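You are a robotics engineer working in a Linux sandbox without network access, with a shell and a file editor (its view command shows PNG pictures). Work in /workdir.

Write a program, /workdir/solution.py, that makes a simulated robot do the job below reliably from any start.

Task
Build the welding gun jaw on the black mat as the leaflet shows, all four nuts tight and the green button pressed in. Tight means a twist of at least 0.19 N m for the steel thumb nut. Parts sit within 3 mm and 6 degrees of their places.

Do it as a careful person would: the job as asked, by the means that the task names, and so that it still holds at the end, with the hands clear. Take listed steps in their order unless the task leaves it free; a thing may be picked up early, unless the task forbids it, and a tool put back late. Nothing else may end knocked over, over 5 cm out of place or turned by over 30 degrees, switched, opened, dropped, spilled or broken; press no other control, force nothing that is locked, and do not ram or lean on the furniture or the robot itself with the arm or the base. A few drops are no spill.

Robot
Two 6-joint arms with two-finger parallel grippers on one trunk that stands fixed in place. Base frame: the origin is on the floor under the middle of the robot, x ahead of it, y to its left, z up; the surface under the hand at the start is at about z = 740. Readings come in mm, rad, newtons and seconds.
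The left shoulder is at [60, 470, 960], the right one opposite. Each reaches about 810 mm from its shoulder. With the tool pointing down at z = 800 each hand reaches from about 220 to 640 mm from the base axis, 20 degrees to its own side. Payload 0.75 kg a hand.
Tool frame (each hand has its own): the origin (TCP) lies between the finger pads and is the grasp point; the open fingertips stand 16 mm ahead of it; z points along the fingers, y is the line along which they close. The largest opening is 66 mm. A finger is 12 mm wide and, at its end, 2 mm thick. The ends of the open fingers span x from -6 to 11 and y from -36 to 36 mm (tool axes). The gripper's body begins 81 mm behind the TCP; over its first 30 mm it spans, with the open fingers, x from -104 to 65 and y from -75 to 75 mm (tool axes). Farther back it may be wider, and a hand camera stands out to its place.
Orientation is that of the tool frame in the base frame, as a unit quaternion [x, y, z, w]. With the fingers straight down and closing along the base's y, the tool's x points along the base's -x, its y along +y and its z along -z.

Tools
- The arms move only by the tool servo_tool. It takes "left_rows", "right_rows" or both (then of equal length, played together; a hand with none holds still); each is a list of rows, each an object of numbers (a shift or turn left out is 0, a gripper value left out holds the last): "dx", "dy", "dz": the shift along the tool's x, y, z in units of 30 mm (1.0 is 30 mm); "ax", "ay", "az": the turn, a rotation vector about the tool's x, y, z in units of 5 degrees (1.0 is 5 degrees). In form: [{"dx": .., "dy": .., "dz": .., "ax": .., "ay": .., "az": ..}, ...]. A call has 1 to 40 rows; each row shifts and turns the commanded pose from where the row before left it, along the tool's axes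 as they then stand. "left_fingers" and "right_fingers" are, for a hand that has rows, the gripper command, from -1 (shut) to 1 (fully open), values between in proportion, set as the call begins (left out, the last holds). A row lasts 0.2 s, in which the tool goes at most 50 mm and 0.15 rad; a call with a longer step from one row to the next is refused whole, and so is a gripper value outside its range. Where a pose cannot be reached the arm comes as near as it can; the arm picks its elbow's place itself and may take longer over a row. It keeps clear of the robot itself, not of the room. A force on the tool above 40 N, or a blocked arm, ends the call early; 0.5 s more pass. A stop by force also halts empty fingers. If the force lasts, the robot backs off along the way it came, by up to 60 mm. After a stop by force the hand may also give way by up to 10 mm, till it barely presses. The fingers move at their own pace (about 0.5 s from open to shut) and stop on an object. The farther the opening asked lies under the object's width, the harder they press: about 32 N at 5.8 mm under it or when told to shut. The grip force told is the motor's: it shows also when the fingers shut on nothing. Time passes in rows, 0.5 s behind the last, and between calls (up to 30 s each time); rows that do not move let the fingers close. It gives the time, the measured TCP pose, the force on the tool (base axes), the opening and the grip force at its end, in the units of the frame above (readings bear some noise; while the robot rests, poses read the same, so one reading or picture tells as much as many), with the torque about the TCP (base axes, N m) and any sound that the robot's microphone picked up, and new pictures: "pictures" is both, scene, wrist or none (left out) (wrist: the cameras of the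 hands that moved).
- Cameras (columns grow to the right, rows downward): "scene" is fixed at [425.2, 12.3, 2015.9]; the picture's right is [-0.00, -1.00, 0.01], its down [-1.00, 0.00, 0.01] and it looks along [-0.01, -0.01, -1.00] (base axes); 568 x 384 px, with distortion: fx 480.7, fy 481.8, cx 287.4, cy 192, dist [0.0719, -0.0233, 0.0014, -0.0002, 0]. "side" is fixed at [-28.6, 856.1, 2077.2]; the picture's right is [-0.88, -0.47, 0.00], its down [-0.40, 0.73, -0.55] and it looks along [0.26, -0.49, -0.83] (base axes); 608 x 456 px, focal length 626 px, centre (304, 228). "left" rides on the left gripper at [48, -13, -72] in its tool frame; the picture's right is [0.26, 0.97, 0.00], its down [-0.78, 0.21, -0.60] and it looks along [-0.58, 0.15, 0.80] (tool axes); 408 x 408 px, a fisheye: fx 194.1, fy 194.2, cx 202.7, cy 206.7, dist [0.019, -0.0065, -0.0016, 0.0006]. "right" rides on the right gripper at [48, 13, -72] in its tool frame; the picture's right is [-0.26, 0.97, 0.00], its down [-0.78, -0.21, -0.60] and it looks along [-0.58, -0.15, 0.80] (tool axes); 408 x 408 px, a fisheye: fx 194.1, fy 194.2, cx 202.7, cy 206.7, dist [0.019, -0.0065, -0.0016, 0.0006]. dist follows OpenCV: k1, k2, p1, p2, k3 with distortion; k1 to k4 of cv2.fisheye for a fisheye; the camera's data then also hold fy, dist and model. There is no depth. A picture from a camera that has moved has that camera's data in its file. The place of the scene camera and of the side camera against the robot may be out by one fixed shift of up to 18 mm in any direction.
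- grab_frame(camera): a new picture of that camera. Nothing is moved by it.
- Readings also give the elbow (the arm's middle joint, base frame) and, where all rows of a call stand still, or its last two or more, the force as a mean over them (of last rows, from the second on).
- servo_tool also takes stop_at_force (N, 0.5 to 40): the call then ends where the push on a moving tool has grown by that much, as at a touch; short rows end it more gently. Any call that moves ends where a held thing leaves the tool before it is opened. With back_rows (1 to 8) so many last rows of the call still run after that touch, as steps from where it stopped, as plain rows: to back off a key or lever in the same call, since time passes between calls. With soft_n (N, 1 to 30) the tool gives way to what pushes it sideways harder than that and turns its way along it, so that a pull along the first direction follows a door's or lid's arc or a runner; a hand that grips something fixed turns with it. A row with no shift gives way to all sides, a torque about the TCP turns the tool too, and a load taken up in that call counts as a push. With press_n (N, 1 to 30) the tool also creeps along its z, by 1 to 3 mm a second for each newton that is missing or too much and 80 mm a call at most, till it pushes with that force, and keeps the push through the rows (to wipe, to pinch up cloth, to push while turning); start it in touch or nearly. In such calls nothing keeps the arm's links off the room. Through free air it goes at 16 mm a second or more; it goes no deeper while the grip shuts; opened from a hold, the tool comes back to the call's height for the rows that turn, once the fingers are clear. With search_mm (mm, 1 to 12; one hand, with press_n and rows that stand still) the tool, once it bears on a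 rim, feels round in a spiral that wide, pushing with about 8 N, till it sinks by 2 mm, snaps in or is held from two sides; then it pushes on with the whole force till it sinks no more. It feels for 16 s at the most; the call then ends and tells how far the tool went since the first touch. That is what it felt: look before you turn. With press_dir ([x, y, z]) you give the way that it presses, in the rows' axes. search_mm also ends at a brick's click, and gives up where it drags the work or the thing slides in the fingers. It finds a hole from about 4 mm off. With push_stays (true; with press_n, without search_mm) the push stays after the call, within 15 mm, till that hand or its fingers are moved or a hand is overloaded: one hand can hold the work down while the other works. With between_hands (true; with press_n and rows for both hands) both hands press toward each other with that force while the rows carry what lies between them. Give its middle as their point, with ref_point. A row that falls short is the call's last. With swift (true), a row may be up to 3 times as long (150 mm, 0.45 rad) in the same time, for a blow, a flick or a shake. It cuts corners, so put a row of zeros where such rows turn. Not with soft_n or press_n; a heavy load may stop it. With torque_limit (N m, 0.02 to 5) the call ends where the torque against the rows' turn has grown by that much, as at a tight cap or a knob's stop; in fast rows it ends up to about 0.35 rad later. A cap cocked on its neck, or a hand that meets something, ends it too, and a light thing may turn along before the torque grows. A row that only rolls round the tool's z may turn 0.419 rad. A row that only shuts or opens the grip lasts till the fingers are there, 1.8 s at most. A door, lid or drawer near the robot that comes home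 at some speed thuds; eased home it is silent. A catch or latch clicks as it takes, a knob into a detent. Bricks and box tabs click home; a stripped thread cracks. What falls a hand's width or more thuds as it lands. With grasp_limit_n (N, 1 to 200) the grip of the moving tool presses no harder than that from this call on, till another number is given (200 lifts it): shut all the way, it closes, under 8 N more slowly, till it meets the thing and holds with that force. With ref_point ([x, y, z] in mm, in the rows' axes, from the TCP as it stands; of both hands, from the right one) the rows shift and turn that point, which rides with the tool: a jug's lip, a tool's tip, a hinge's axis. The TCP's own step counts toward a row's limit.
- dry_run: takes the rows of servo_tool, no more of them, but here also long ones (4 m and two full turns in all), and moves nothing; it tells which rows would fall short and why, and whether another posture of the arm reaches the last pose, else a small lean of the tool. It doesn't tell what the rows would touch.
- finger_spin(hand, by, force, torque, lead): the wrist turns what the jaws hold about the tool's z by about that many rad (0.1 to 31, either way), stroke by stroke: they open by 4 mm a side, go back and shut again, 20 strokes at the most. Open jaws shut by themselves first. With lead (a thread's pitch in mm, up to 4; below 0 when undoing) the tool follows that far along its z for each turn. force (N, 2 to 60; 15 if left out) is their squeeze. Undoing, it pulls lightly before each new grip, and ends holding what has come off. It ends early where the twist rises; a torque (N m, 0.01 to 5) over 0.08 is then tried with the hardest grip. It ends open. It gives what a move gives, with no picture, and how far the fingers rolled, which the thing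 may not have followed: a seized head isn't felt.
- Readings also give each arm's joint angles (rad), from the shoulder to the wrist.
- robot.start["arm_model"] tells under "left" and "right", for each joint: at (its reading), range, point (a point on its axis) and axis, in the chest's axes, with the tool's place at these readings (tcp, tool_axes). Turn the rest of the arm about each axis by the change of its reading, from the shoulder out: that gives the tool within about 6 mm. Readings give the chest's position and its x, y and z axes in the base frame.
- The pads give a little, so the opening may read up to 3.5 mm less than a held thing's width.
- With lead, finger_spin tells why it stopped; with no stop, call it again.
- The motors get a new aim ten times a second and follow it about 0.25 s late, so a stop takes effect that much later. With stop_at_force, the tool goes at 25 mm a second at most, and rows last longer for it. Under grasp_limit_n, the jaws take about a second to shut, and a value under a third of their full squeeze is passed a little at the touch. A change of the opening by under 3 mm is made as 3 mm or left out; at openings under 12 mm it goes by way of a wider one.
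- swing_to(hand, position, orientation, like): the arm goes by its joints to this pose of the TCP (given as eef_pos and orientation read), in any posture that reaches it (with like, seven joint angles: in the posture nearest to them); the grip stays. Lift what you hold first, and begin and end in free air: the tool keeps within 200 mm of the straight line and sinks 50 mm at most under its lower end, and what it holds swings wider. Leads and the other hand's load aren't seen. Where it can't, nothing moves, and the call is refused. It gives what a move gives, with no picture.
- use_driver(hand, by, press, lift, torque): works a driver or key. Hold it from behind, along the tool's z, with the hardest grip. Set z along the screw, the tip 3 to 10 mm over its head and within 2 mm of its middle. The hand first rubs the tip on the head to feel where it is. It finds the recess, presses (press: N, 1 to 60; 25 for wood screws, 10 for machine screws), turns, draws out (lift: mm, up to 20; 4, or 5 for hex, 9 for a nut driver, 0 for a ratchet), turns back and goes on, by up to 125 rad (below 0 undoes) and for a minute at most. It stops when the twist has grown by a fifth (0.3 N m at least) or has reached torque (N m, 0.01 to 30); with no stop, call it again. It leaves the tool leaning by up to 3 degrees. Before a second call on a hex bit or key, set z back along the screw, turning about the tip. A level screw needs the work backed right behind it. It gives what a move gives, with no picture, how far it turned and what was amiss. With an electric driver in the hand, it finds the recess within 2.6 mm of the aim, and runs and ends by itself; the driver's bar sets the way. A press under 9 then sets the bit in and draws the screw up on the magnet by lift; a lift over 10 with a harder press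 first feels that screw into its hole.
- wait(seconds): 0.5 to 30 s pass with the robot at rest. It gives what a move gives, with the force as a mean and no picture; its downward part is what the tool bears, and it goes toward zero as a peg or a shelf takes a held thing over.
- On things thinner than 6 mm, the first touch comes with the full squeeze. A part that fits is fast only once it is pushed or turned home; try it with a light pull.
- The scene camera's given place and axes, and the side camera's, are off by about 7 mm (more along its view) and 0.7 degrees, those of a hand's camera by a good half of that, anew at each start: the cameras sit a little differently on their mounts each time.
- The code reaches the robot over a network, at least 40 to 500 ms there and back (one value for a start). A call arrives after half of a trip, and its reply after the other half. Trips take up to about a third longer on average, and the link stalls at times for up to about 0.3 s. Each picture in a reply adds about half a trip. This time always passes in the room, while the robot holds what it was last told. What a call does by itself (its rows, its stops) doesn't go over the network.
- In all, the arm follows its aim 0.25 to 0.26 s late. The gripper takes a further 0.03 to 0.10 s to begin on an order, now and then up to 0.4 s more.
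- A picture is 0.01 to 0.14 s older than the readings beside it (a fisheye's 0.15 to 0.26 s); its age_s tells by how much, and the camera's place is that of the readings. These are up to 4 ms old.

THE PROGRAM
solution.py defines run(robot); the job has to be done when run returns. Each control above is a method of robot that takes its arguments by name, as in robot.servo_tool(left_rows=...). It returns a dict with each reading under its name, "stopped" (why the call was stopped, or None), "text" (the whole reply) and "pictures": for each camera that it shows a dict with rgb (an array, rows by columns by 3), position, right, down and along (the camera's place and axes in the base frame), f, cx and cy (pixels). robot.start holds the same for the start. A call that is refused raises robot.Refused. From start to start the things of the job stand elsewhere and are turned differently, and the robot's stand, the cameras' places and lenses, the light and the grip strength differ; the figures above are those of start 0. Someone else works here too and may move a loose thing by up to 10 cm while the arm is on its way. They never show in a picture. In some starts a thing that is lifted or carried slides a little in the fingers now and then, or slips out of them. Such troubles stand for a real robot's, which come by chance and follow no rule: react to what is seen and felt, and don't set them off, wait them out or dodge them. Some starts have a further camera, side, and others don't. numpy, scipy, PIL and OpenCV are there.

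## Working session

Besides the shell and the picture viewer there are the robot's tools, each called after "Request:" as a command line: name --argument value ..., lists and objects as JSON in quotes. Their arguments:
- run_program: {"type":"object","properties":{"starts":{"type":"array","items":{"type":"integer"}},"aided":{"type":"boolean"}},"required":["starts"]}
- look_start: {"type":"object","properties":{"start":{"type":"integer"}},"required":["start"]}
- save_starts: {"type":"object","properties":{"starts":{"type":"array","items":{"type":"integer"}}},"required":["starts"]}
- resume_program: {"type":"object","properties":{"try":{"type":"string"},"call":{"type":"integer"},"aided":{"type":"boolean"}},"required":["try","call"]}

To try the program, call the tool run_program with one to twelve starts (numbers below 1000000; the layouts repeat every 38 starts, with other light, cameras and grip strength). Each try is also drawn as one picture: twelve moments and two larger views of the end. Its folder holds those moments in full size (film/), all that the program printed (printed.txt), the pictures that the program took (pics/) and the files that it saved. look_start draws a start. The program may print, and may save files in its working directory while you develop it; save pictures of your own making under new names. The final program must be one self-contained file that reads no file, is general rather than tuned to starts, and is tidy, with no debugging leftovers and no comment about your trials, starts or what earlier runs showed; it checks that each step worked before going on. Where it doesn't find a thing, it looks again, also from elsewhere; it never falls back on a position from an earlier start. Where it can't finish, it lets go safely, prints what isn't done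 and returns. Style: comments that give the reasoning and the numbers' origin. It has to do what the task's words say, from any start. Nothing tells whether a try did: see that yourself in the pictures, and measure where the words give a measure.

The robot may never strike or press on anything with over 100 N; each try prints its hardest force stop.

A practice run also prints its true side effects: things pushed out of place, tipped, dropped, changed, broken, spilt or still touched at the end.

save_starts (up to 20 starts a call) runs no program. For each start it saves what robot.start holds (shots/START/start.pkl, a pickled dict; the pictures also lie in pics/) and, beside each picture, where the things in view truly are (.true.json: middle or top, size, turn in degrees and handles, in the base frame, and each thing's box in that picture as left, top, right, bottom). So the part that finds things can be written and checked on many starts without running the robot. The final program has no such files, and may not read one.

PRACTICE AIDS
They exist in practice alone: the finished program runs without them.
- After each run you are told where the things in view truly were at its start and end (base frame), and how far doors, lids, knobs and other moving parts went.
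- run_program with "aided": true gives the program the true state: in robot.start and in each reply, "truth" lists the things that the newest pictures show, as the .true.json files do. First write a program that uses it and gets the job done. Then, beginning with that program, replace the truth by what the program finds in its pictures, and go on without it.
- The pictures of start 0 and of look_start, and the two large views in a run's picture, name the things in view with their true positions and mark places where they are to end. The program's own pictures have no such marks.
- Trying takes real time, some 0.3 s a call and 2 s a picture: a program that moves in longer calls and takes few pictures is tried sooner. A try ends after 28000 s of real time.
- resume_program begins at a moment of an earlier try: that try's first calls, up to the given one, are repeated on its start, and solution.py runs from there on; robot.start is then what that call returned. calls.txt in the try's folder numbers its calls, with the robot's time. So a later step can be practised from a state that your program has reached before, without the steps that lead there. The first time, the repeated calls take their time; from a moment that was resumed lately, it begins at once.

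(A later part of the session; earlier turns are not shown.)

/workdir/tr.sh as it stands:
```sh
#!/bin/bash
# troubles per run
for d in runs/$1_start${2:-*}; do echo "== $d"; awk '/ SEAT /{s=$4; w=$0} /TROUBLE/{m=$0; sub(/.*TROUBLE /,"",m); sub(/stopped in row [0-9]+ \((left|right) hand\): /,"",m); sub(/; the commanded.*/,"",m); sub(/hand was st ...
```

Request:
run_program --starts '[1,3,4,9,10,13,19,21,25,28,32,37]' --aided true

```text
start 1: the program ran to its end; ended at 2497 s after 881 calls; force stops 0; side effects: none; picture: runs/047_start1/film.png
truly, at the start (base frame, mm): brown insulating strip middle [294.0, -340.0, 755.0], turned -86.0 degrees; white insulating sleeve middle [248.0, 92.0, 755.0], turned -121.0 degrees; white thrust washer middle [530.0, 337.0, 769.0], turned -90.0 degrees; brown insulating washer middle [530.0, 187.0, 768.0], turned -90.0 degrees; brown insulating strip middle [352.0, -336.0, 755.0], turned -86.0 degrees; white insulating sleeve middle [362.0, 170.0, 773.0], turned 4.0 degrees; white thrust washer middle [530.0, 262.0, 769.0], turned -90.0 degrees; brown insulating washer middle [475.0, 187.0, 768.0], turned -90.0 degrees; straight copper arm middle [293.0, -88.0, 749.0], turned -85.0 degrees; brass pivot bush middle [602.0, 365.0, 755.0], turned 129.0 degrees; hooked copper arm middle [280.0, 257.0, 749.0], turned -90.0 degrees; small air cylinder middle [416.0, -351.0, 754.0], turned -103.0 degrees; steel link pin middle [584.0, -32.0, 751.0], turned 41.0 degrees; black spacer middle [222.0, 237.0, 749.0], turned 93.0 degrees; blue handle plate middle [604.0, -393.0, 760.0], turned -52.0 degrees; green trigger button middle [614.0, 205.0, 749.0], turned 109.0 degrees
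truly, at the end (base frame, mm): brown insulating strip middle [404.0, 22.0, 778.0], turned 90.0 degrees; white insulating sleeve middle [403.0, -24.0, 766.0], turned -113.0 degrees; white thrust washer middle [453.0, -49.0, 778.0], turned -150.0 degrees; brown insulating washer middle [403.0, -25.0, 791.0], turned -138.0 degrees; brown insulating strip middle [403.0, 24.0, 754.0], turned 90.0 degrees; white insulating sleeve middle [403.0, 71.0, 766.0], turned 22.0 degrees; white thrust washer middle [453.0, -49.0, 754.0], turned -165.0 degrees; brown insulating washer middle [403.0, 70.0, 791.0], turned -167.0 degrees; straight copper arm middle [411.0, -56.0, 766.0], turned -90.0 degrees; brass pivot bush middle [453.0, -49.0, 766.0], turned 136.0 degrees; hooked copper arm middle [475.0, -88.0, 766.0], turned -90.0 degrees; small air cylinder middle [502.0, 14.0, 765.0], turned -90.0 degrees; steel link pin middle [503.0, -50.0, 769.0], turned 11.0 degrees; blue handle plate middle [454.0, 9.0, 801.0], turned -90.0 degrees; green trigger button middle [498.0, 21.0, 792.0], turned 37.0 degrees; steel thumb nut middle [403.0, 71.0, 802.0], turned -103.0 degrees
end 2497 [] [0.22, 0.24, 0.25, 0.24]

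start 3: the program ran to its end; ended at 2482 s after 804 calls; force stops 1, the hardest at 40 N; side effects: none; picture: runs/047_start3/film.png
truly, at the start (base frame, mm): brown insulating strip middle [302.0, -309.0, 755.0], turned -90.0 degrees; white insulating sleeve middle [595.0, 163.0, 755.0], turned -15.0 degrees; white thrust washer middle [531.0, 423.0, 769.0], turned -89.0 degrees; brown insulating washer middle [534.0, 273.0, 768.0], turned -89.0 degrees; brown insulating strip middle [360.0, -309.0, 755.0], turned -90.0 degrees; white insulating sleeve middle [589.0, 129.0, 755.0], turned -30.0 degrees; white thrust washer middle [532.0, 348.0, 769.0], turned -89.0 degrees; brown insulating washer middle [479.0, 272.0, 768.0], turned -89.0 degrees; straight copper arm middle [265.0, 18.0, 749.0], turned -87.0 degrees; brass pivot bush middle [626.0, 379.0, 755.0], turned -23.0 degrees; hooked copper arm middle [274.0, 341.0, 749.0], turned -92.0 degrees; small air cylinder middle [417.0, -260.0, 754.0], turned -91.0 degrees; steel link pin middle [419.0, 371.0, 757.0], turned -89.0 degrees; black spacer middle [420.0, 537.0, 749.0], turned -102.0 degrees; blue handle plate middle [558.0, -304.0, 760.0], turned -54.0 degrees; green trigger button middle [515.0, 510.0, 749.0], turned 59.0 degrees
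truly, at the end (base frame, mm): brown insulating strip middle [407.0, 121.0, 778.0], turned -90.0 degrees; white thrust washer middle [456.0, 49.0, 778.0], turned -163.0 degrees; brown insulating washer middle [406.0, 74.0, 791.0], turned -118.0 degrees; brown insulating strip middle [405.0, 123.0, 754.0], turned -90.0 degrees; white thrust washer middle [456.0, 49.0, 754.0], turned -118.0 degrees; brown insulating washer middle [405.0, 169.0, 791.0], turned -146.0 degrees; straight copper arm middle [413.0, 41.0, 766.0], turned -91.0 degrees; brass pivot bush middle [456.0, 49.0, 766.0], turned -52.0 degrees; hooked copper arm middle [479.0, 11.0, 766.0], turned -90.0 degrees; small air cylinder middle [506.0, 113.0, 765.0], turned -90.0 degrees; steel link pin middle [506.0, 49.0, 769.0], turned -119.0 degrees; black spacer middle [506.0, 174.0, 772.0], turned 152.0 degrees; blue handle plate middle [458.0, 107.0, 801.0], turned -90.0 degrees; green trigger button middle [502.0, 118.0, 792.0], turned 28.0 degrees; steel thumb nut middle [406.0, 74.0, 802.0], turned 11.0 degrees; steel thumb nut middle [456.0, 49.0, 797.0], turned -6.0 degrees
end 2482 [] [0.29, 0.27, 0.31, 0.3]

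start 4: the program ran to its end; ended at 2915 s after 955 calls; force stops 0; side effects: none; picture: runs/047_start4/film.png
truly, at the start (base frame, mm): brown insulating strip middle [385.0, -355.0, 755.0], turned -102.0 degrees; white insulating sleeve middle [429.0, 173.0, 755.0], turned -57.0 degrees; white thrust washer middle [630.0, 337.0, 769.0], turned -90.0 degrees; brown insulating washer middle [630.0, 187.0, 768.0], turned -90.0 degrees; brown insulating strip middle [442.0, -368.0, 755.0], turned -102.0 degrees; white insulating sleeve middle [641.0, 417.0, 755.0], turned 100.0 degrees; white thrust washer middle [630.0, 262.0, 769.0], turned -90.0 degrees; brown insulating washer middle [575.0, 187.0, 768.0], turned -90.0 degrees; straight copper arm middle [373.0, -66.0, 749.0], turned -102.0 degrees; brass pivot bush middle [488.0, 180.0, 773.0], turned -20.0 degrees; hooked copper arm middle [380.0, 257.0, 749.0], turned -90.0 degrees; small air cylinder middle [525.0, -400.0, 754.0], turned -87.0 degrees; steel link pin middle [461.0, 441.0, 751.0], turned 115.0 degrees; black spacer middle [702.0, 241.0, 749.0], turned 159.0 degrees; blue handle plate middle [662.0, -441.0, 760.0], turned -122.0 degrees; green trigger button middle [700.0, 325.0, 749.0], turned -87.0 degrees
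truly, at the end (base frame, mm): brown insulating strip middle [506.0, 22.0, 778.0], turned -90.0 degrees; white thrust washer middle [556.0, -49.0, 778.0], turned 60.0 degrees; brown insulating washer middle [505.0, -25.0, 791.0], turned -152.0 degrees; brown insulating strip middle [506.0, 22.0, 754.0], turned -91.0 degrees; white insulating sleeve middle [506.0, -24.0, 766.0], turned 23.0 degrees; white thrust washer middle [556.0, -49.0, 754.0], turned -150.0 degrees; brown insulating washer middle [505.0, 70.0, 791.0], turned -120.0 degrees; straight copper arm middle [514.0, -56.0, 766.0], turned -90.0 degrees; hooked copper arm middle [578.0, -88.0, 766.0], turned -90.0 degrees; small air cylinder middle [606.0, 15.0, 765.0], turned -89.0 degrees; steel link pin middle [606.0, -49.0, 769.0], turned 34.0 degrees; black spacer middle [605.0, 76.0, 772.0], turned 129.0 degrees; blue handle plate middle [557.0, 9.0, 801.0], turned -90.0 degrees; green trigger button middle [601.0, 21.0, 792.0], turned -148.0 degrees; steel thumb nut middle [605.0, 76.0, 797.0], turned 171.0 degrees; steel thumb nut middle [505.0, 71.0, 802.0], turned -117.0 degrees
end 2915 [] [0.25, 0.21, 0.29, 0.25]

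start 9: the program ran to its end; ended at 1297 s after 387 calls; force stops 1, the hardest at 40 N; side effects: none; picture: runs/047_start9/film.png
truly, at the start (base frame, mm): brown insulating strip middle [351.0, -326.0, 755.0], turned -91.0 degrees; white insulating sleeve middle [712.0, 254.0, 755.0], turned 72.0 degrees; white thrust washer middle [630.0, 337.0, 769.0], turned -90.0 degrees; brown insulating washer middle [630.0, 187.0, 768.0], turned -90.0 degrees; brown insulating strip middle [409.0, -327.0, 755.0], turned -91.0 degrees; white insulating sleeve middle [433.0, 203.0, 755.0], turned 156.0 degrees; white thrust washer middle [630.0, 262.0, 769.0], turned -90.0 degrees; brown insulating washer middle [575.0, 187.0, 768.0], turned -90.0 degrees; straight copper arm middle [406.0, -99.0, 749.0], turned -79.0 degrees; brass pivot bush middle [660.0, 418.0, 755.0], turned 16.0 degrees; hooked copper arm middle [372.0, 266.0, 749.0], turned -87.0 degrees; small air cylinder middle [466.0, -363.0, 754.0], turned -87.0 degrees; steel link pin middle [461.0, 408.0, 751.0], turned -67.0 degrees; black spacer middle [611.0, 397.0, 749.0], turned -130.0 degrees; blue handle plate middle [639.0, -414.0, 760.0], turned 157.0 degrees; green trigger button middle [566.0, 415.0, 749.0], turned -150.0 degrees
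truly, at the end (base frame, mm): brown insulating strip middle [459.0, -124.0, 778.0], turned -78.0 degrees; white insulating sleeve middle [468.0, -170.0, 766.0], turned 34.0 degrees; white thrust washer middle [522.0, -185.0, 780.0], turned -64.0 degrees; brown insulating washer middle [630.0, 187.0, 768.0], turned -90.0 degrees; brown insulating strip middle [459.0, -124.0, 754.0], turned -79.0 degrees; white insulating sleeve middle [449.0, -77.0, 766.0], turned -56.0 degrees; white thrust washer middle [521.0, -184.0, 754.0], turned -168.0 degrees; brown insulating washer middle [575.0, 187.0, 768.0], turned -90.0 degrees; straight copper arm middle [482.0, -199.0, 766.0], turned -78.0 degrees; brass pivot bush middle [522.0, -185.0, 766.0], turned -23.0 degrees; hooked copper arm middle [551.0, -217.0, 764.0], turned -78.0 degrees; small air cylinder middle [559.0, -113.0, 789.0], turned -78.0 degrees; steel link pin middle [461.0, 408.0, 751.0], turned -67.0 degrees; black spacer middle [611.0, 397.0, 749.0], turned -130.0 degrees; blue handle plate middle [639.0, -414.0, 760.0], turned 157.0 degrees; green trigger button middle [566.0, 415.0, 749.0], turned -150.0 degrees
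                                                                                                                 ^^^^^^^^^^^^^^^^^^^^^^^^^^^
AttributeError: 'NoneType' object has no attribute 'local'

start 10: the program ran to its end; ended at 3539 s after 1117 calls; force stops 0; side effects: none; picture: runs/047_start10/film.png
truly, at the start (base frame, mm): brown insulating strip middle [239.0, -368.0, 755.0], turned -89.0 degrees; white insulating sleeve middle [245.0, 130.0, 755.0], turned -31.0 degrees; white thrust washer middle [530.0, 337.0, 769.0], turned -90.0 degrees; brown insulating washer middle [530.0, 187.0, 768.0], turned -90.0 degrees; brown insulating strip middle [297.0, -367.0, 755.0], turned -89.0 degrees; white insulating sleeve middle [299.0, 302.0, 761.0], turned -109.0 degrees; white thrust washer middle [530.0, 262.0, 769.0], turned -90.0 degrees; brown insulating washer middle [475.0, 187.0, 768.0], turned -90.0 degrees; straight copper arm middle [317.0, -96.0, 749.0], turned -95.0 degrees; brass pivot bush middle [507.0, 140.0, 755.0], turned -38.0 degrees; hooked copper arm middle [280.0, 257.0, 749.0], turned -90.0 degrees; small air cylinder middle [373.0, -398.0, 754.0], turned -83.0 degrees; steel link pin middle [284.0, 420.0, 751.0], turned 101.0 degrees; black spacer middle [594.0, 166.0, 749.0], turned 43.0 degrees; blue handle plate middle [549.0, -383.0, 760.0], turned 83.0 degrees; green trigger button middle [589.0, 318.0, 749.0], turned 168.0 degrees
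truly, at the end (base frame, mm): brown insulating strip middle [406.0, 24.0, 778.0], turned 90.0 degrees; white insulating sleeve middle [405.0, 71.0, 766.0], turned -23.0 degrees; white thrust washer middle [455.0, -50.0, 778.0], turned -149.0 degrees; brown insulating washer middle [404.0, -25.0, 791.0], turned -123.0 degrees; brown insulating strip middle [405.0, 23.0, 754.0], turned 89.0 degrees; white insulating sleeve middle [405.0, -25.0, 766.0], turned 22.0 degrees; white thrust washer middle [454.0, -49.0, 754.0], turned -165.0 degrees; brown insulating washer middle [405.0, 70.0, 791.0], turned -126.0 degrees; straight copper arm middle [412.0, -57.0, 766.0], turned -90.0 degrees; brass pivot bush middle [455.0, -49.0, 766.0], turned -14.0 degrees; hooked copper arm middle [476.0, -88.0, 766.0], turned -90.0 degrees; small air cylinder middle [504.0, 14.0, 765.0], turned -90.0 degrees; steel link pin middle [504.0, -49.0, 769.0], turned 146.0 degrees; black spacer middle [505.0, 76.0, 772.0], turned -1.0 degrees; blue handle plate middle [456.0, 9.0, 801.0], turned -90.0 degrees; green trigger button middle [500.0, 21.0, 792.0], turned 152.0 degrees
end 3539 [] [0.22, 0.21, 0.25, 0.23]

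start 13: the program ran to its end; ended at 2339 s after 770 calls; force stops 0; side effects: none; picture: runs/047_start13/film.png
truly, at the start (base frame, mm): brown insulating strip middle [305.0, -235.0, 755.0], turned -104.0 degrees; white insulating sleeve middle [563.0, 269.0, 758.0], turned 174.0 degrees; white thrust washer middle [580.0, 487.0, 769.0], turned -90.0 degrees; brown insulating washer middle [580.0, 337.0, 768.0], turned -90.0 degrees; brown insulating strip middle [362.0, -249.0, 755.0], turned -104.0 degrees; white insulating sleeve middle [490.0, 284.0, 748.0], turned -178.0 degrees; white thrust washer middle [580.0, 412.0, 769.0], turned -90.0 degrees; brown insulating washer middle [525.0, 337.0, 768.0], turned -90.0 degrees; straight copper arm middle [346.0, 79.0, 749.0], turned -91.0 degrees; brass pivot bush middle [622.0, 110.0, 755.0], turned -115.0 degrees; hooked copper arm middle [330.0, 407.0, 749.0], turned -90.0 degrees; small air cylinder middle [441.0, -224.0, 754.0], turned -96.0 degrees; steel link pin middle [340.0, 259.0, 751.0], turned -38.0 degrees; black spacer middle [642.0, 337.0, 749.0], turned -29.0 degrees; blue handle plate middle [593.0, -254.0, 760.0], turned -41.0 degrees; green trigger button middle [260.0, 167.0, 749.0], turned 71.0 degrees
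truly, at the end (base frame, mm): brown insulating strip middle [455.0, 172.0, 778.0], turned -90.0 degrees; white insulating sleeve middle [454.0, 220.0, 766.0], turned -157.0 degrees; white thrust washer middle [505.0, 100.0, 778.0], turned 30.0 degrees; brown insulating washer middle [455.0, 125.0, 791.0], turned -105.0 degrees; brown insulating strip middle [454.0, 174.0, 754.0], turned -89.0 degrees; white insulating sleeve middle [454.0, 125.0, 766.0], turned -22.0 degrees; white thrust washer middle [504.0, 101.0, 754.0], turned -135.0 degrees; brown insulating washer middle [454.0, 220.0, 791.0], turned -90.0 degrees; straight copper arm middle [462.0, 92.0, 766.0], turned -90.0 degrees; brass pivot bush middle [504.0, 100.0, 766.0], turned -105.0 degrees; hooked copper arm middle [526.0, 61.0, 766.0], turned -91.0 degrees; small air cylinder middle [554.0, 163.0, 765.0], turned -90.0 degrees; steel link pin middle [554.0, 99.0, 769.0], turned 42.0 degrees; black spacer middle [554.0, 224.0, 772.0], turned -90.0 degrees; blue handle plate middle [505.0, 158.0, 801.0], turned -90.0 degrees; green trigger button middle [549.0, 170.0, 792.0], turned 115.0 degrees
end 2339 [] [0.33, 0.36, 0.31, 0.23]

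start 19: the program ran to its end; ended at 2186 s after 723 calls; force stops 0; side effects: none; picture: runs/047_start19/film.png
truly, at the start (base frame, mm): brown insulating strip middle [352.0, -234.0, 755.0], turned -82.0 degrees; white insulating sleeve middle [507.0, 280.0, 746.0], turned 69.0 degrees; white thrust washer middle [630.0, 487.0, 769.0], turned -90.0 degrees; brown insulating washer middle [630.0, 337.0, 768.0], turned -90.0 degrees; brown insulating strip middle [410.0, -226.0, 755.0], turned -82.0 degrees; white insulating sleeve middle [317.0, 424.0, 755.0], turned 128.0 degrees; white thrust washer middle [630.0, 412.0, 769.0], turned -90.0 degrees; brown insulating washer middle [575.0, 337.0, 768.0], turned -90.0 degrees; straight copper arm middle [428.0, 59.0, 749.0], turned -86.0 degrees; brass pivot bush middle [384.0, 265.0, 749.0], turned -149.0 degrees; hooked copper arm middle [363.0, 392.0, 749.0], turned -90.0 degrees; small air cylinder middle [488.0, -206.0, 754.0], turned 91.0 degrees; steel link pin middle [631.0, 284.0, 751.0], turned -7.0 degrees; black spacer middle [438.0, 188.0, 749.0], turned 89.0 degrees; blue handle plate middle [688.0, -269.0, 760.0], turned -28.0 degrees; green trigger button middle [332.0, 115.0, 749.0], turned 117.0 degrees
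truly, at the end (base frame, mm): brown insulating strip middle [506.0, 177.0, 778.0], turned 90.0 degrees; white insulating sleeve middle [505.0, 129.0, 766.0], turned -24.0 degrees; white thrust washer middle [555.0, 102.0, 778.0], turned -164.0 degrees; brown insulating washer middle [505.0, 128.0, 791.0], turned -106.0 degrees; brown insulating strip middle [505.0, 177.0, 754.0], turned -91.0 degrees; white insulating sleeve middle [506.0, 224.0, 766.0], turned 111.0 degrees; white thrust washer middle [555.0, 103.0, 754.0], turned -121.0 degrees; brown insulating washer middle [506.0, 223.0, 791.0], turned -103.0 degrees; straight copper arm middle [511.0, 95.0, 766.0], turned -92.0 degrees; brass pivot bush middle [555.0, 103.0, 766.0], turned 75.0 degrees; hooked copper arm middle [577.0, 64.0, 766.0], turned -90.0 degrees; small air cylinder middle [605.0, 166.0, 765.0], turned -91.0 degrees; steel link pin middle [605.0, 103.0, 769.0], turned 18.0 degrees; black spacer middle [606.0, 227.0, 772.0], turned 149.0 degrees; blue handle plate middle [557.0, 160.0, 801.0], turned -90.0 degrees; green trigger button middle [601.0, 172.0, 792.0], turned 142.0 degrees
end 2186 [] [0.3, 0.36, 0.34, 0.3]

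start 21: the program ran to its end; ended at 2775 s after 866 calls; force stops 0; side effects: none; picture: runs/047_start21/film.png
truly, at the start (base frame, mm): brown insulating strip middle [299.0, -341.0, 755.0], turned -86.0 degrees; white insulating sleeve middle [344.0, 474.0, 755.0], turned -16.0 degrees; white thrust washer middle [580.0, 387.0, 769.0], turned -90.0 degrees; brown insulating washer middle [580.0, 237.0, 768.0], turned -90.0 degrees; brown insulating strip middle [357.0, -336.0, 755.0], turned -86.0 degrees; white insulating sleeve middle [406.0, 189.0, 746.0], turned 59.0 degrees; white thrust washer middle [580.0, 312.0, 769.0], turned -90.0 degrees; brown insulating washer middle [525.0, 237.0, 768.0], turned -90.0 degrees; straight copper arm middle [382.0, -54.0, 749.0], turned -85.0 degrees; brass pivot bush middle [520.0, 452.0, 755.0], turned -61.0 degrees; hooked copper arm middle [311.0, 353.0, 749.0], turned -91.0 degrees; small air cylinder middle [434.0, -335.0, 754.0], turned -104.0 degrees; steel link pin middle [636.0, 94.0, 751.0], turned -7.0 degrees; black spacer middle [464.0, 243.0, 767.0], turned -76.0 degrees; blue handle plate middle [589.0, -365.0, 760.0], turned -48.0 degrees; green trigger button middle [631.0, 382.0, 749.0], turned 100.0 degrees
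truly, at the end (base frame, mm): brown insulating strip middle [456.0, 73.0, 778.0], turned 89.0 degrees; white insulating sleeve middle [455.0, 27.0, 766.0], turned 67.0 degrees; white thrust washer middle [505.0, 1.0, 778.0], turned -151.0 degrees; brown insulating washer middle [454.0, 27.0, 791.0], turned -122.0 degrees; brown insulating strip middle [455.0, 75.0, 754.0], turned -91.0 degrees; white insulating sleeve middle [456.0, 122.0, 766.0], turned 157.0 degrees; white thrust washer middle [504.0, 2.0, 754.0], turned -92.0 degrees; brown insulating washer middle [455.0, 121.0, 791.0], turned -152.0 degrees; straight copper arm middle [463.0, -7.0, 766.0], turned -90.0 degrees; brass pivot bush middle [504.0, 1.0, 766.0], turned 44.0 degrees; hooked copper arm middle [526.0, -38.0, 766.0], turned -91.0 degrees; small air cylinder middle [555.0, 64.0, 765.0], turned -91.0 degrees; steel link pin middle [554.0, 1.0, 769.0], turned -125.0 degrees; black spacer middle [556.0, 126.0, 772.0], turned -121.0 degrees; blue handle plate middle [507.0, 59.0, 801.0], turned -91.0 degrees; green trigger button middle [551.0, 70.0, 792.0], turned 71.0 degrees
end 2775 [] [0.37, 0.37, 0.38, 0.32]

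start 25: the program ran to its end; ended at 2835 s after 852 calls; force stops 0; side effects: none; picture: runs/047_start25/film.png
truly, at the start (base frame, mm): brown insulating strip middle [255.0, -205.0, 755.0], turned -105.0 degrees; white insulating sleeve middle [484.0, 547.0, 755.0], turned -59.0 degrees; white thrust washer middle [531.0, 432.0, 769.0], turned -90.0 degrees; brown insulating washer middle [531.0, 282.0, 768.0], turned -90.0 degrees; brown insulating strip middle [311.0, -220.0, 755.0], turned -105.0 degrees; white insulating sleeve middle [562.0, 101.0, 755.0], turned -31.0 degrees; white thrust washer middle [531.0, 357.0, 769.0], turned -90.0 degrees; brown insulating washer middle [476.0, 282.0, 768.0], turned -90.0 degrees; straight copper arm middle [293.0, 45.0, 749.0], turned -90.0 degrees; brass pivot bush middle [484.0, 228.0, 751.0], turned 179.0 degrees; hooked copper arm middle [265.0, 377.0, 749.0], turned -89.0 degrees; small air cylinder middle [386.0, -299.0, 754.0], turned -80.0 degrees; steel link pin middle [459.0, 504.0, 751.0], turned 73.0 degrees; black spacer middle [341.0, 176.0, 749.0], turned -54.0 degrees; blue handle plate middle [526.0, -319.0, 760.0], turned 82.0 degrees; green trigger button middle [347.0, 519.0, 749.0], turned 18.0 degrees
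truly, at the end (base frame, mm): brown insulating strip middle [406.0, 122.0, 778.0], turned -90.0 degrees; white insulating sleeve middle [405.0, 75.0, 766.0], turned -112.0 degrees; white thrust washer middle [455.0, 50.0, 778.0], turned 150.0 degrees; brown insulating washer middle [404.0, 75.0, 791.0], turned -120.0 degrees; brown insulating strip middle [405.0, 123.0, 754.0], turned -90.0 degrees; white insulating sleeve middle [405.0, 170.0, 766.0], turned 22.0 degrees; white thrust washer middle [455.0, 51.0, 754.0], turned -120.0 degrees; brown insulating washer middle [404.0, 170.0, 791.0], turned -121.0 degrees; straight copper arm middle [412.0, 42.0, 766.0], turned -90.0 degrees; hooked copper arm middle [477.0, 12.0, 766.0], turned -90.0 degrees; small air cylinder middle [504.0, 114.0, 765.0], turned -90.0 degrees; steel link pin middle [504.0, 50.0, 769.0], turned 31.0 degrees; black spacer middle [504.0, 175.0, 772.0], turned 19.0 degrees; blue handle plate middle [456.0, 107.0, 801.0], turned -90.0 degrees; green trigger button middle [500.0, 119.0, 792.0], turned -26.0 degrees; steel thumb nut middle [405.0, 170.0, 802.0], turned -153.0 degrees
end 2835 [] [0.3, 0.29, 0.35, 0.29]

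start 28: the program ran to its end; ended at 2757 s after 939 calls; force stops 0; side effects: none; picture: runs/047_start28/film.png
truly, at the start (base frame, mm): brown insulating strip middle [281.0, -325.0, 755.0], turned -70.0 degrees; white insulating sleeve middle [599.0, 435.0, 755.0], turned -60.0 degrees; white thrust washer middle [530.0, 387.0, 769.0], turned -90.0 degrees; brown insulating washer middle [530.0, 237.0, 768.0], turned -90.0 degrees; brown insulating strip middle [335.0, -305.0, 755.0], turned -70.0 degrees; white insulating sleeve middle [333.0, 192.0, 746.0], turned 46.0 degrees; white thrust washer middle [530.0, 312.0, 769.0], turned -90.0 degrees; brown insulating washer middle [475.0, 237.0, 768.0], turned -90.0 degrees; straight copper arm middle [243.0, -60.0, 749.0], turned 79.0 degrees; brass pivot bush middle [428.0, 474.0, 755.0], turned -135.0 degrees; hooked copper arm middle [274.0, 262.0, 749.0], turned -88.0 degrees; small air cylinder middle [430.0, -302.0, 754.0], turned -88.0 degrees; steel link pin middle [246.0, 437.0, 751.0], turned -56.0 degrees; black spacer middle [436.0, 261.0, 767.0], turned 174.0 degrees; blue handle plate middle [569.0, -343.0, 760.0], turned -56.0 degrees; green trigger button middle [621.0, 385.0, 749.0], turned 144.0 degrees
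truly, at the end (base frame, mm): brown insulating strip middle [406.0, 74.0, 778.0], turned 91.0 degrees; white insulating sleeve middle [406.0, 121.0, 766.0], turned -112.0 degrees; white thrust washer middle [455.0, 1.0, 778.0], turned -151.0 degrees; brown insulating washer middle [405.0, 26.0, 791.0], turned -122.0 degrees; brown insulating strip middle [404.0, 75.0, 754.0], turned 90.0 degrees; white insulating sleeve middle [405.0, 26.0, 766.0], turned 68.0 degrees; white thrust washer middle [455.0, 1.0, 754.0], turned -121.0 degrees; brown insulating washer middle [406.0, 121.0, 791.0], turned -152.0 degrees; straight copper arm middle [414.0, -6.0, 766.0], turned -89.0 degrees; brass pivot bush middle [455.0, 1.0, 766.0], turned -104.0 degrees; hooked copper arm middle [477.0, -38.0, 766.0], turned -91.0 degrees; small air cylinder middle [505.0, 64.0, 765.0], turned -91.0 degrees; steel link pin middle [505.0, 0.0, 769.0], turned 123.0 degrees; black spacer middle [506.0, 126.0, 772.0], turned 115.0 degrees; blue handle plate middle [456.0, 59.0, 801.0], turned -91.0 degrees; green trigger button middle [500.0, 70.0, 792.0], turned -169.0 degrees
end 2757 [] [0.35, 0.35, 0.34, 0.29]

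start 32: the program ran to its end; ended at 2352 s after 812 calls; force stops 0; side effects: none; picture: runs/047_start32/film.png
truly, at the start (base frame, mm): brown insulating strip middle [330.0, -285.0, 755.0], turned -88.0 degrees; white insulating sleeve middle [479.0, 369.0, 773.0], turned 164.0 degrees; white thrust washer middle [580.0, 387.0, 769.0], turned -90.0 degrees; brown insulating washer middle [580.0, 237.0, 768.0], turned -90.0 degrees; brown insulating strip middle [388.0, -283.0, 755.0], turned -88.0 degrees; white insulating sleeve middle [533.0, 316.0, 773.0], turned 30.0 degrees; white thrust washer middle [580.0, 312.0, 769.0], turned -90.0 degrees; brown insulating washer middle [525.0, 237.0, 768.0], turned -90.0 degrees; straight copper arm middle [334.0, 15.0, 749.0], turned -84.0 degrees; brass pivot bush middle [499.0, 184.0, 750.0], turned 154.0 degrees; hooked copper arm middle [314.0, 304.0, 749.0], turned -88.0 degrees; small air cylinder middle [452.0, -300.0, 754.0], turned 105.0 degrees; steel link pin middle [450.0, 472.0, 751.0], turned 142.0 degrees; black spacer middle [309.0, 244.0, 749.0], turned 68.0 degrees; blue handle plate middle [603.0, -347.0, 760.0], turned -16.0 degrees; green trigger button middle [545.0, 444.0, 749.0], turned -69.0 degrees
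truly, at the end (base frame, mm): brown insulating strip middle [455.0, 74.0, 778.0], turned 89.0 degrees; white insulating sleeve middle [455.0, 27.0, 766.0], turned 112.0 degrees; white thrust washer middle [505.0, 1.0, 778.0], turned -149.0 degrees; brown insulating washer middle [455.0, 26.0, 791.0], turned -122.0 degrees; brown insulating strip middle [456.0, 75.0, 754.0], turned -90.0 degrees; white insulating sleeve middle [456.0, 122.0, 766.0], turned -24.0 degrees; white thrust washer middle [505.0, 2.0, 754.0], turned -91.0 degrees; brown insulating washer middle [456.0, 122.0, 791.0], turned -137.0 degrees; straight copper arm middle [461.0, -5.0, 766.0], turned -92.0 degrees; brass pivot bush middle [505.0, 1.0, 766.0], turned 165.0 degrees; hooked copper arm middle [527.0, -38.0, 766.0], turned -91.0 degrees; small air cylinder middle [555.0, 64.0, 765.0], turned -91.0 degrees; steel link pin middle [555.0, 1.0, 769.0], turned 10.0 degrees; black spacer middle [556.0, 125.0, 772.0], turned 19.0 degrees; blue handle plate middle [507.0, 59.0, 801.0], turned -91.0 degrees; green trigger button middle [551.0, 70.0, 792.0], turned -41.0 degrees
end 2352 [] [0.26, 0.25, 0.32, 0.29]

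start 37: the program ran to its end; ended at 2167 s after 753 calls; force stops 0; side effects: none; picture: runs/047_start37/film.png
truly, at the start (base frame, mm): brown insulating strip middle [258.0, -247.0, 755.0], turned -69.0 degrees; white insulating sleeve middle [471.0, 269.0, 758.0], turned 132.0 degrees; white thrust washer middle [530.0, 487.0, 769.0], turned -90.0 degrees; brown insulating washer middle [530.0, 337.0, 768.0], turned -90.0 degrees; brown insulating strip middle [312.0, -226.0, 755.0], turned -69.0 degrees; white insulating sleeve middle [344.0, 194.0, 755.0], turned -149.0 degrees; white thrust washer middle [530.0, 412.0, 769.0], turned -90.0 degrees; brown insulating washer middle [475.0, 337.0, 768.0], turned -90.0 degrees; straight copper arm middle [257.0, 106.0, 749.0], turned -92.0 degrees; brass pivot bush middle [298.0, 384.0, 755.0], turned 129.0 degrees; hooked copper arm middle [280.0, 407.0, 749.0], turned -90.0 degrees; small air cylinder middle [569.0, -88.0, 754.0], turned -115.0 degrees; steel link pin middle [283.0, 546.0, 751.0], turned -143.0 degrees; black spacer middle [370.0, 552.0, 749.0], turned -134.0 degrees; blue handle plate middle [495.0, -287.0, 760.0], turned -152.0 degrees; green trigger button middle [594.0, 396.0, 749.0], turned -111.0 degrees
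truly, at the end (base frame, mm): brown insulating strip middle [406.0, 172.0, 778.0], turned -90.0 degrees; white insulating sleeve middle [405.0, 220.0, 766.0], turned 112.0 degrees; white thrust washer middle [456.0, 100.0, 778.0], turned 164.0 degrees; brown insulating washer middle [405.0, 125.0, 791.0], turned -121.0 degrees; brown insulating strip middle [405.0, 173.0, 754.0], turned -91.0 degrees; white insulating sleeve middle [405.0, 125.0, 766.0], turned -158.0 degrees; white thrust washer middle [455.0, 101.0, 754.0], turned -136.0 degrees; brown insulating washer middle [405.0, 220.0, 791.0], turned -106.0 degrees; straight copper arm middle [411.0, 93.0, 766.0], turned -91.0 degrees; brass pivot bush middle [455.0, 101.0, 766.0], turned 74.0 degrees; hooked copper arm middle [477.0, 62.0, 766.0], turned -90.0 degrees; small air cylinder middle [505.0, 164.0, 765.0], turned -90.0 degrees; steel link pin middle [505.0, 100.0, 769.0], turned 17.0 degrees; black spacer middle [505.0, 226.0, 772.0], turned 18.0 degrees; blue handle plate middle [456.0, 159.0, 801.0], turned -91.0 degrees; green trigger button middle [500.0, 170.0, 792.0], turned -126.0 degrees
end 2167 [] [0.31, 0.31, 0.34, 0.36]
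```

```bash
cd /workdir && cp -r src src_bak9 && ./tr.sh 047 | cut -c1-200; tail -32 runs/047_start9/log.txt | cut -c1-220
```

```text
== runs/047_start1
[551] s17 the hand does not get at the thumb nut | [779] s19 the green button does not go on | 
== runs/047_start10
[200] s6 the hooked arm does not go on | [327] s9 the air cylinder does not go on | 
== runs/047_start13
[317] s11 the link pin does not sit right | [469] s15 the nut has come off its stud | 
== runs/047_start19
[39] s0 the left the held thing left the tool | 
== runs/047_start21
[328] s11 the link pin does not go on | [412] s12 the handle plate does not sit right | [553] s16 the left the held thing left the tool | 
== runs/047_start25
[349] s9 the left the held thing left the tool | [608] s16 the left the held thing left the tool | 
== runs/047_start28
[331] s12 the left the arm was blocked | [334] s12 the left the arm was blocked | [354] s12 the left the arm was blocked | [357] s12 the left the arm was blocked | [377] s12 the left the arm was block
== runs/047_start3
[275] s9 the air cylinder has moved | [492] s16 the hand does not get at the thumb nut | [771] s19 the button has not gone in | 
== runs/047_start32
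[231] s8 the brown strip does not go on | [777] s19 the button has not gone in | 
== runs/047_start37
[123] s5 the straight arm has moved | [679] s19 the button has not gone in | 
== runs/047_start4

== runs/047_start9
[133] s3 the white washer has slipped out | [293] s9 the air cylinder does not sit right | [374] s9 the air cylinder was not found | 
[386 1293s]    REPLY servo_tool None stops so far: 1, the hardest at 40 N
[386 1293s]    o263 r 0.79 s0.9 n3 F[ 6.63  3.49 -1.03] w66.0 z865 cpu0.0
[387 1296s]    REPLY servo_tool None stops so far: 1, the hardest at 40 N
[387 1296s]    o264 r 0.70 s1.1 n5 F[ 6.16  3.93 -0.59] w66.0 z865 cpu0.0
[387 1296s] Traceback (most recent call last):
  File "solution.py", line 3199, in run
    try: main(robot)
         ~~~~^^^^^^^
  File "solution.py", line 3260, in main
    try: B.build()
         ~~~~~~~^^
  File "solution.py", line 3077, in build
    self.persist(self.work_at, seat)
    ~~~~~~~~~~~~^^^^^^^^^^^^^^^^^^^^
  File "solution.py", line 2411, in persist
    if step(*arguments):
       ~~~~^^^^^^^^^^^^
  File "solution.py", line 3163, in g
    t=time.process_time();r=f(self,*a,**k)
                            ~^^^^^^^^^^^^^
  File "solution.py", line 2946, in work_at
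    if seat.kind in (CYLINDER, PIN) and not self.square_up():
                                            ~~~~~~~~~~~~~~^^
  File "solution.py", line 3164, in g
    if after: after(self,r,time.process_time()-t,*a,**k)
              ~~~~~^^^^^^^^^^^^^^^^^^^^^^^^^^^^^^^^^^^^^
  File "solution.py", line 3257, in <lambda>
    spy(Builder,'square_up',lambda s,r,dt:(say('  SQUARE',r,'lever',apply(s.scene.one(HOOKED).local,(0,50,6)),'yaw',round(heading(s.scene.one(HOOKED).local)/DEG,1),'cyl',round(heading(s.scene.one(CYLINDER).local)/DEG,1))
                                                                                                                                                                                        ^^^^^^^^^^^^^^^^^^^^^^^^^^^
AttributeError: 'NoneType' object has no attribute 'local'

[387 1296s] CHECKPOINT fail
```

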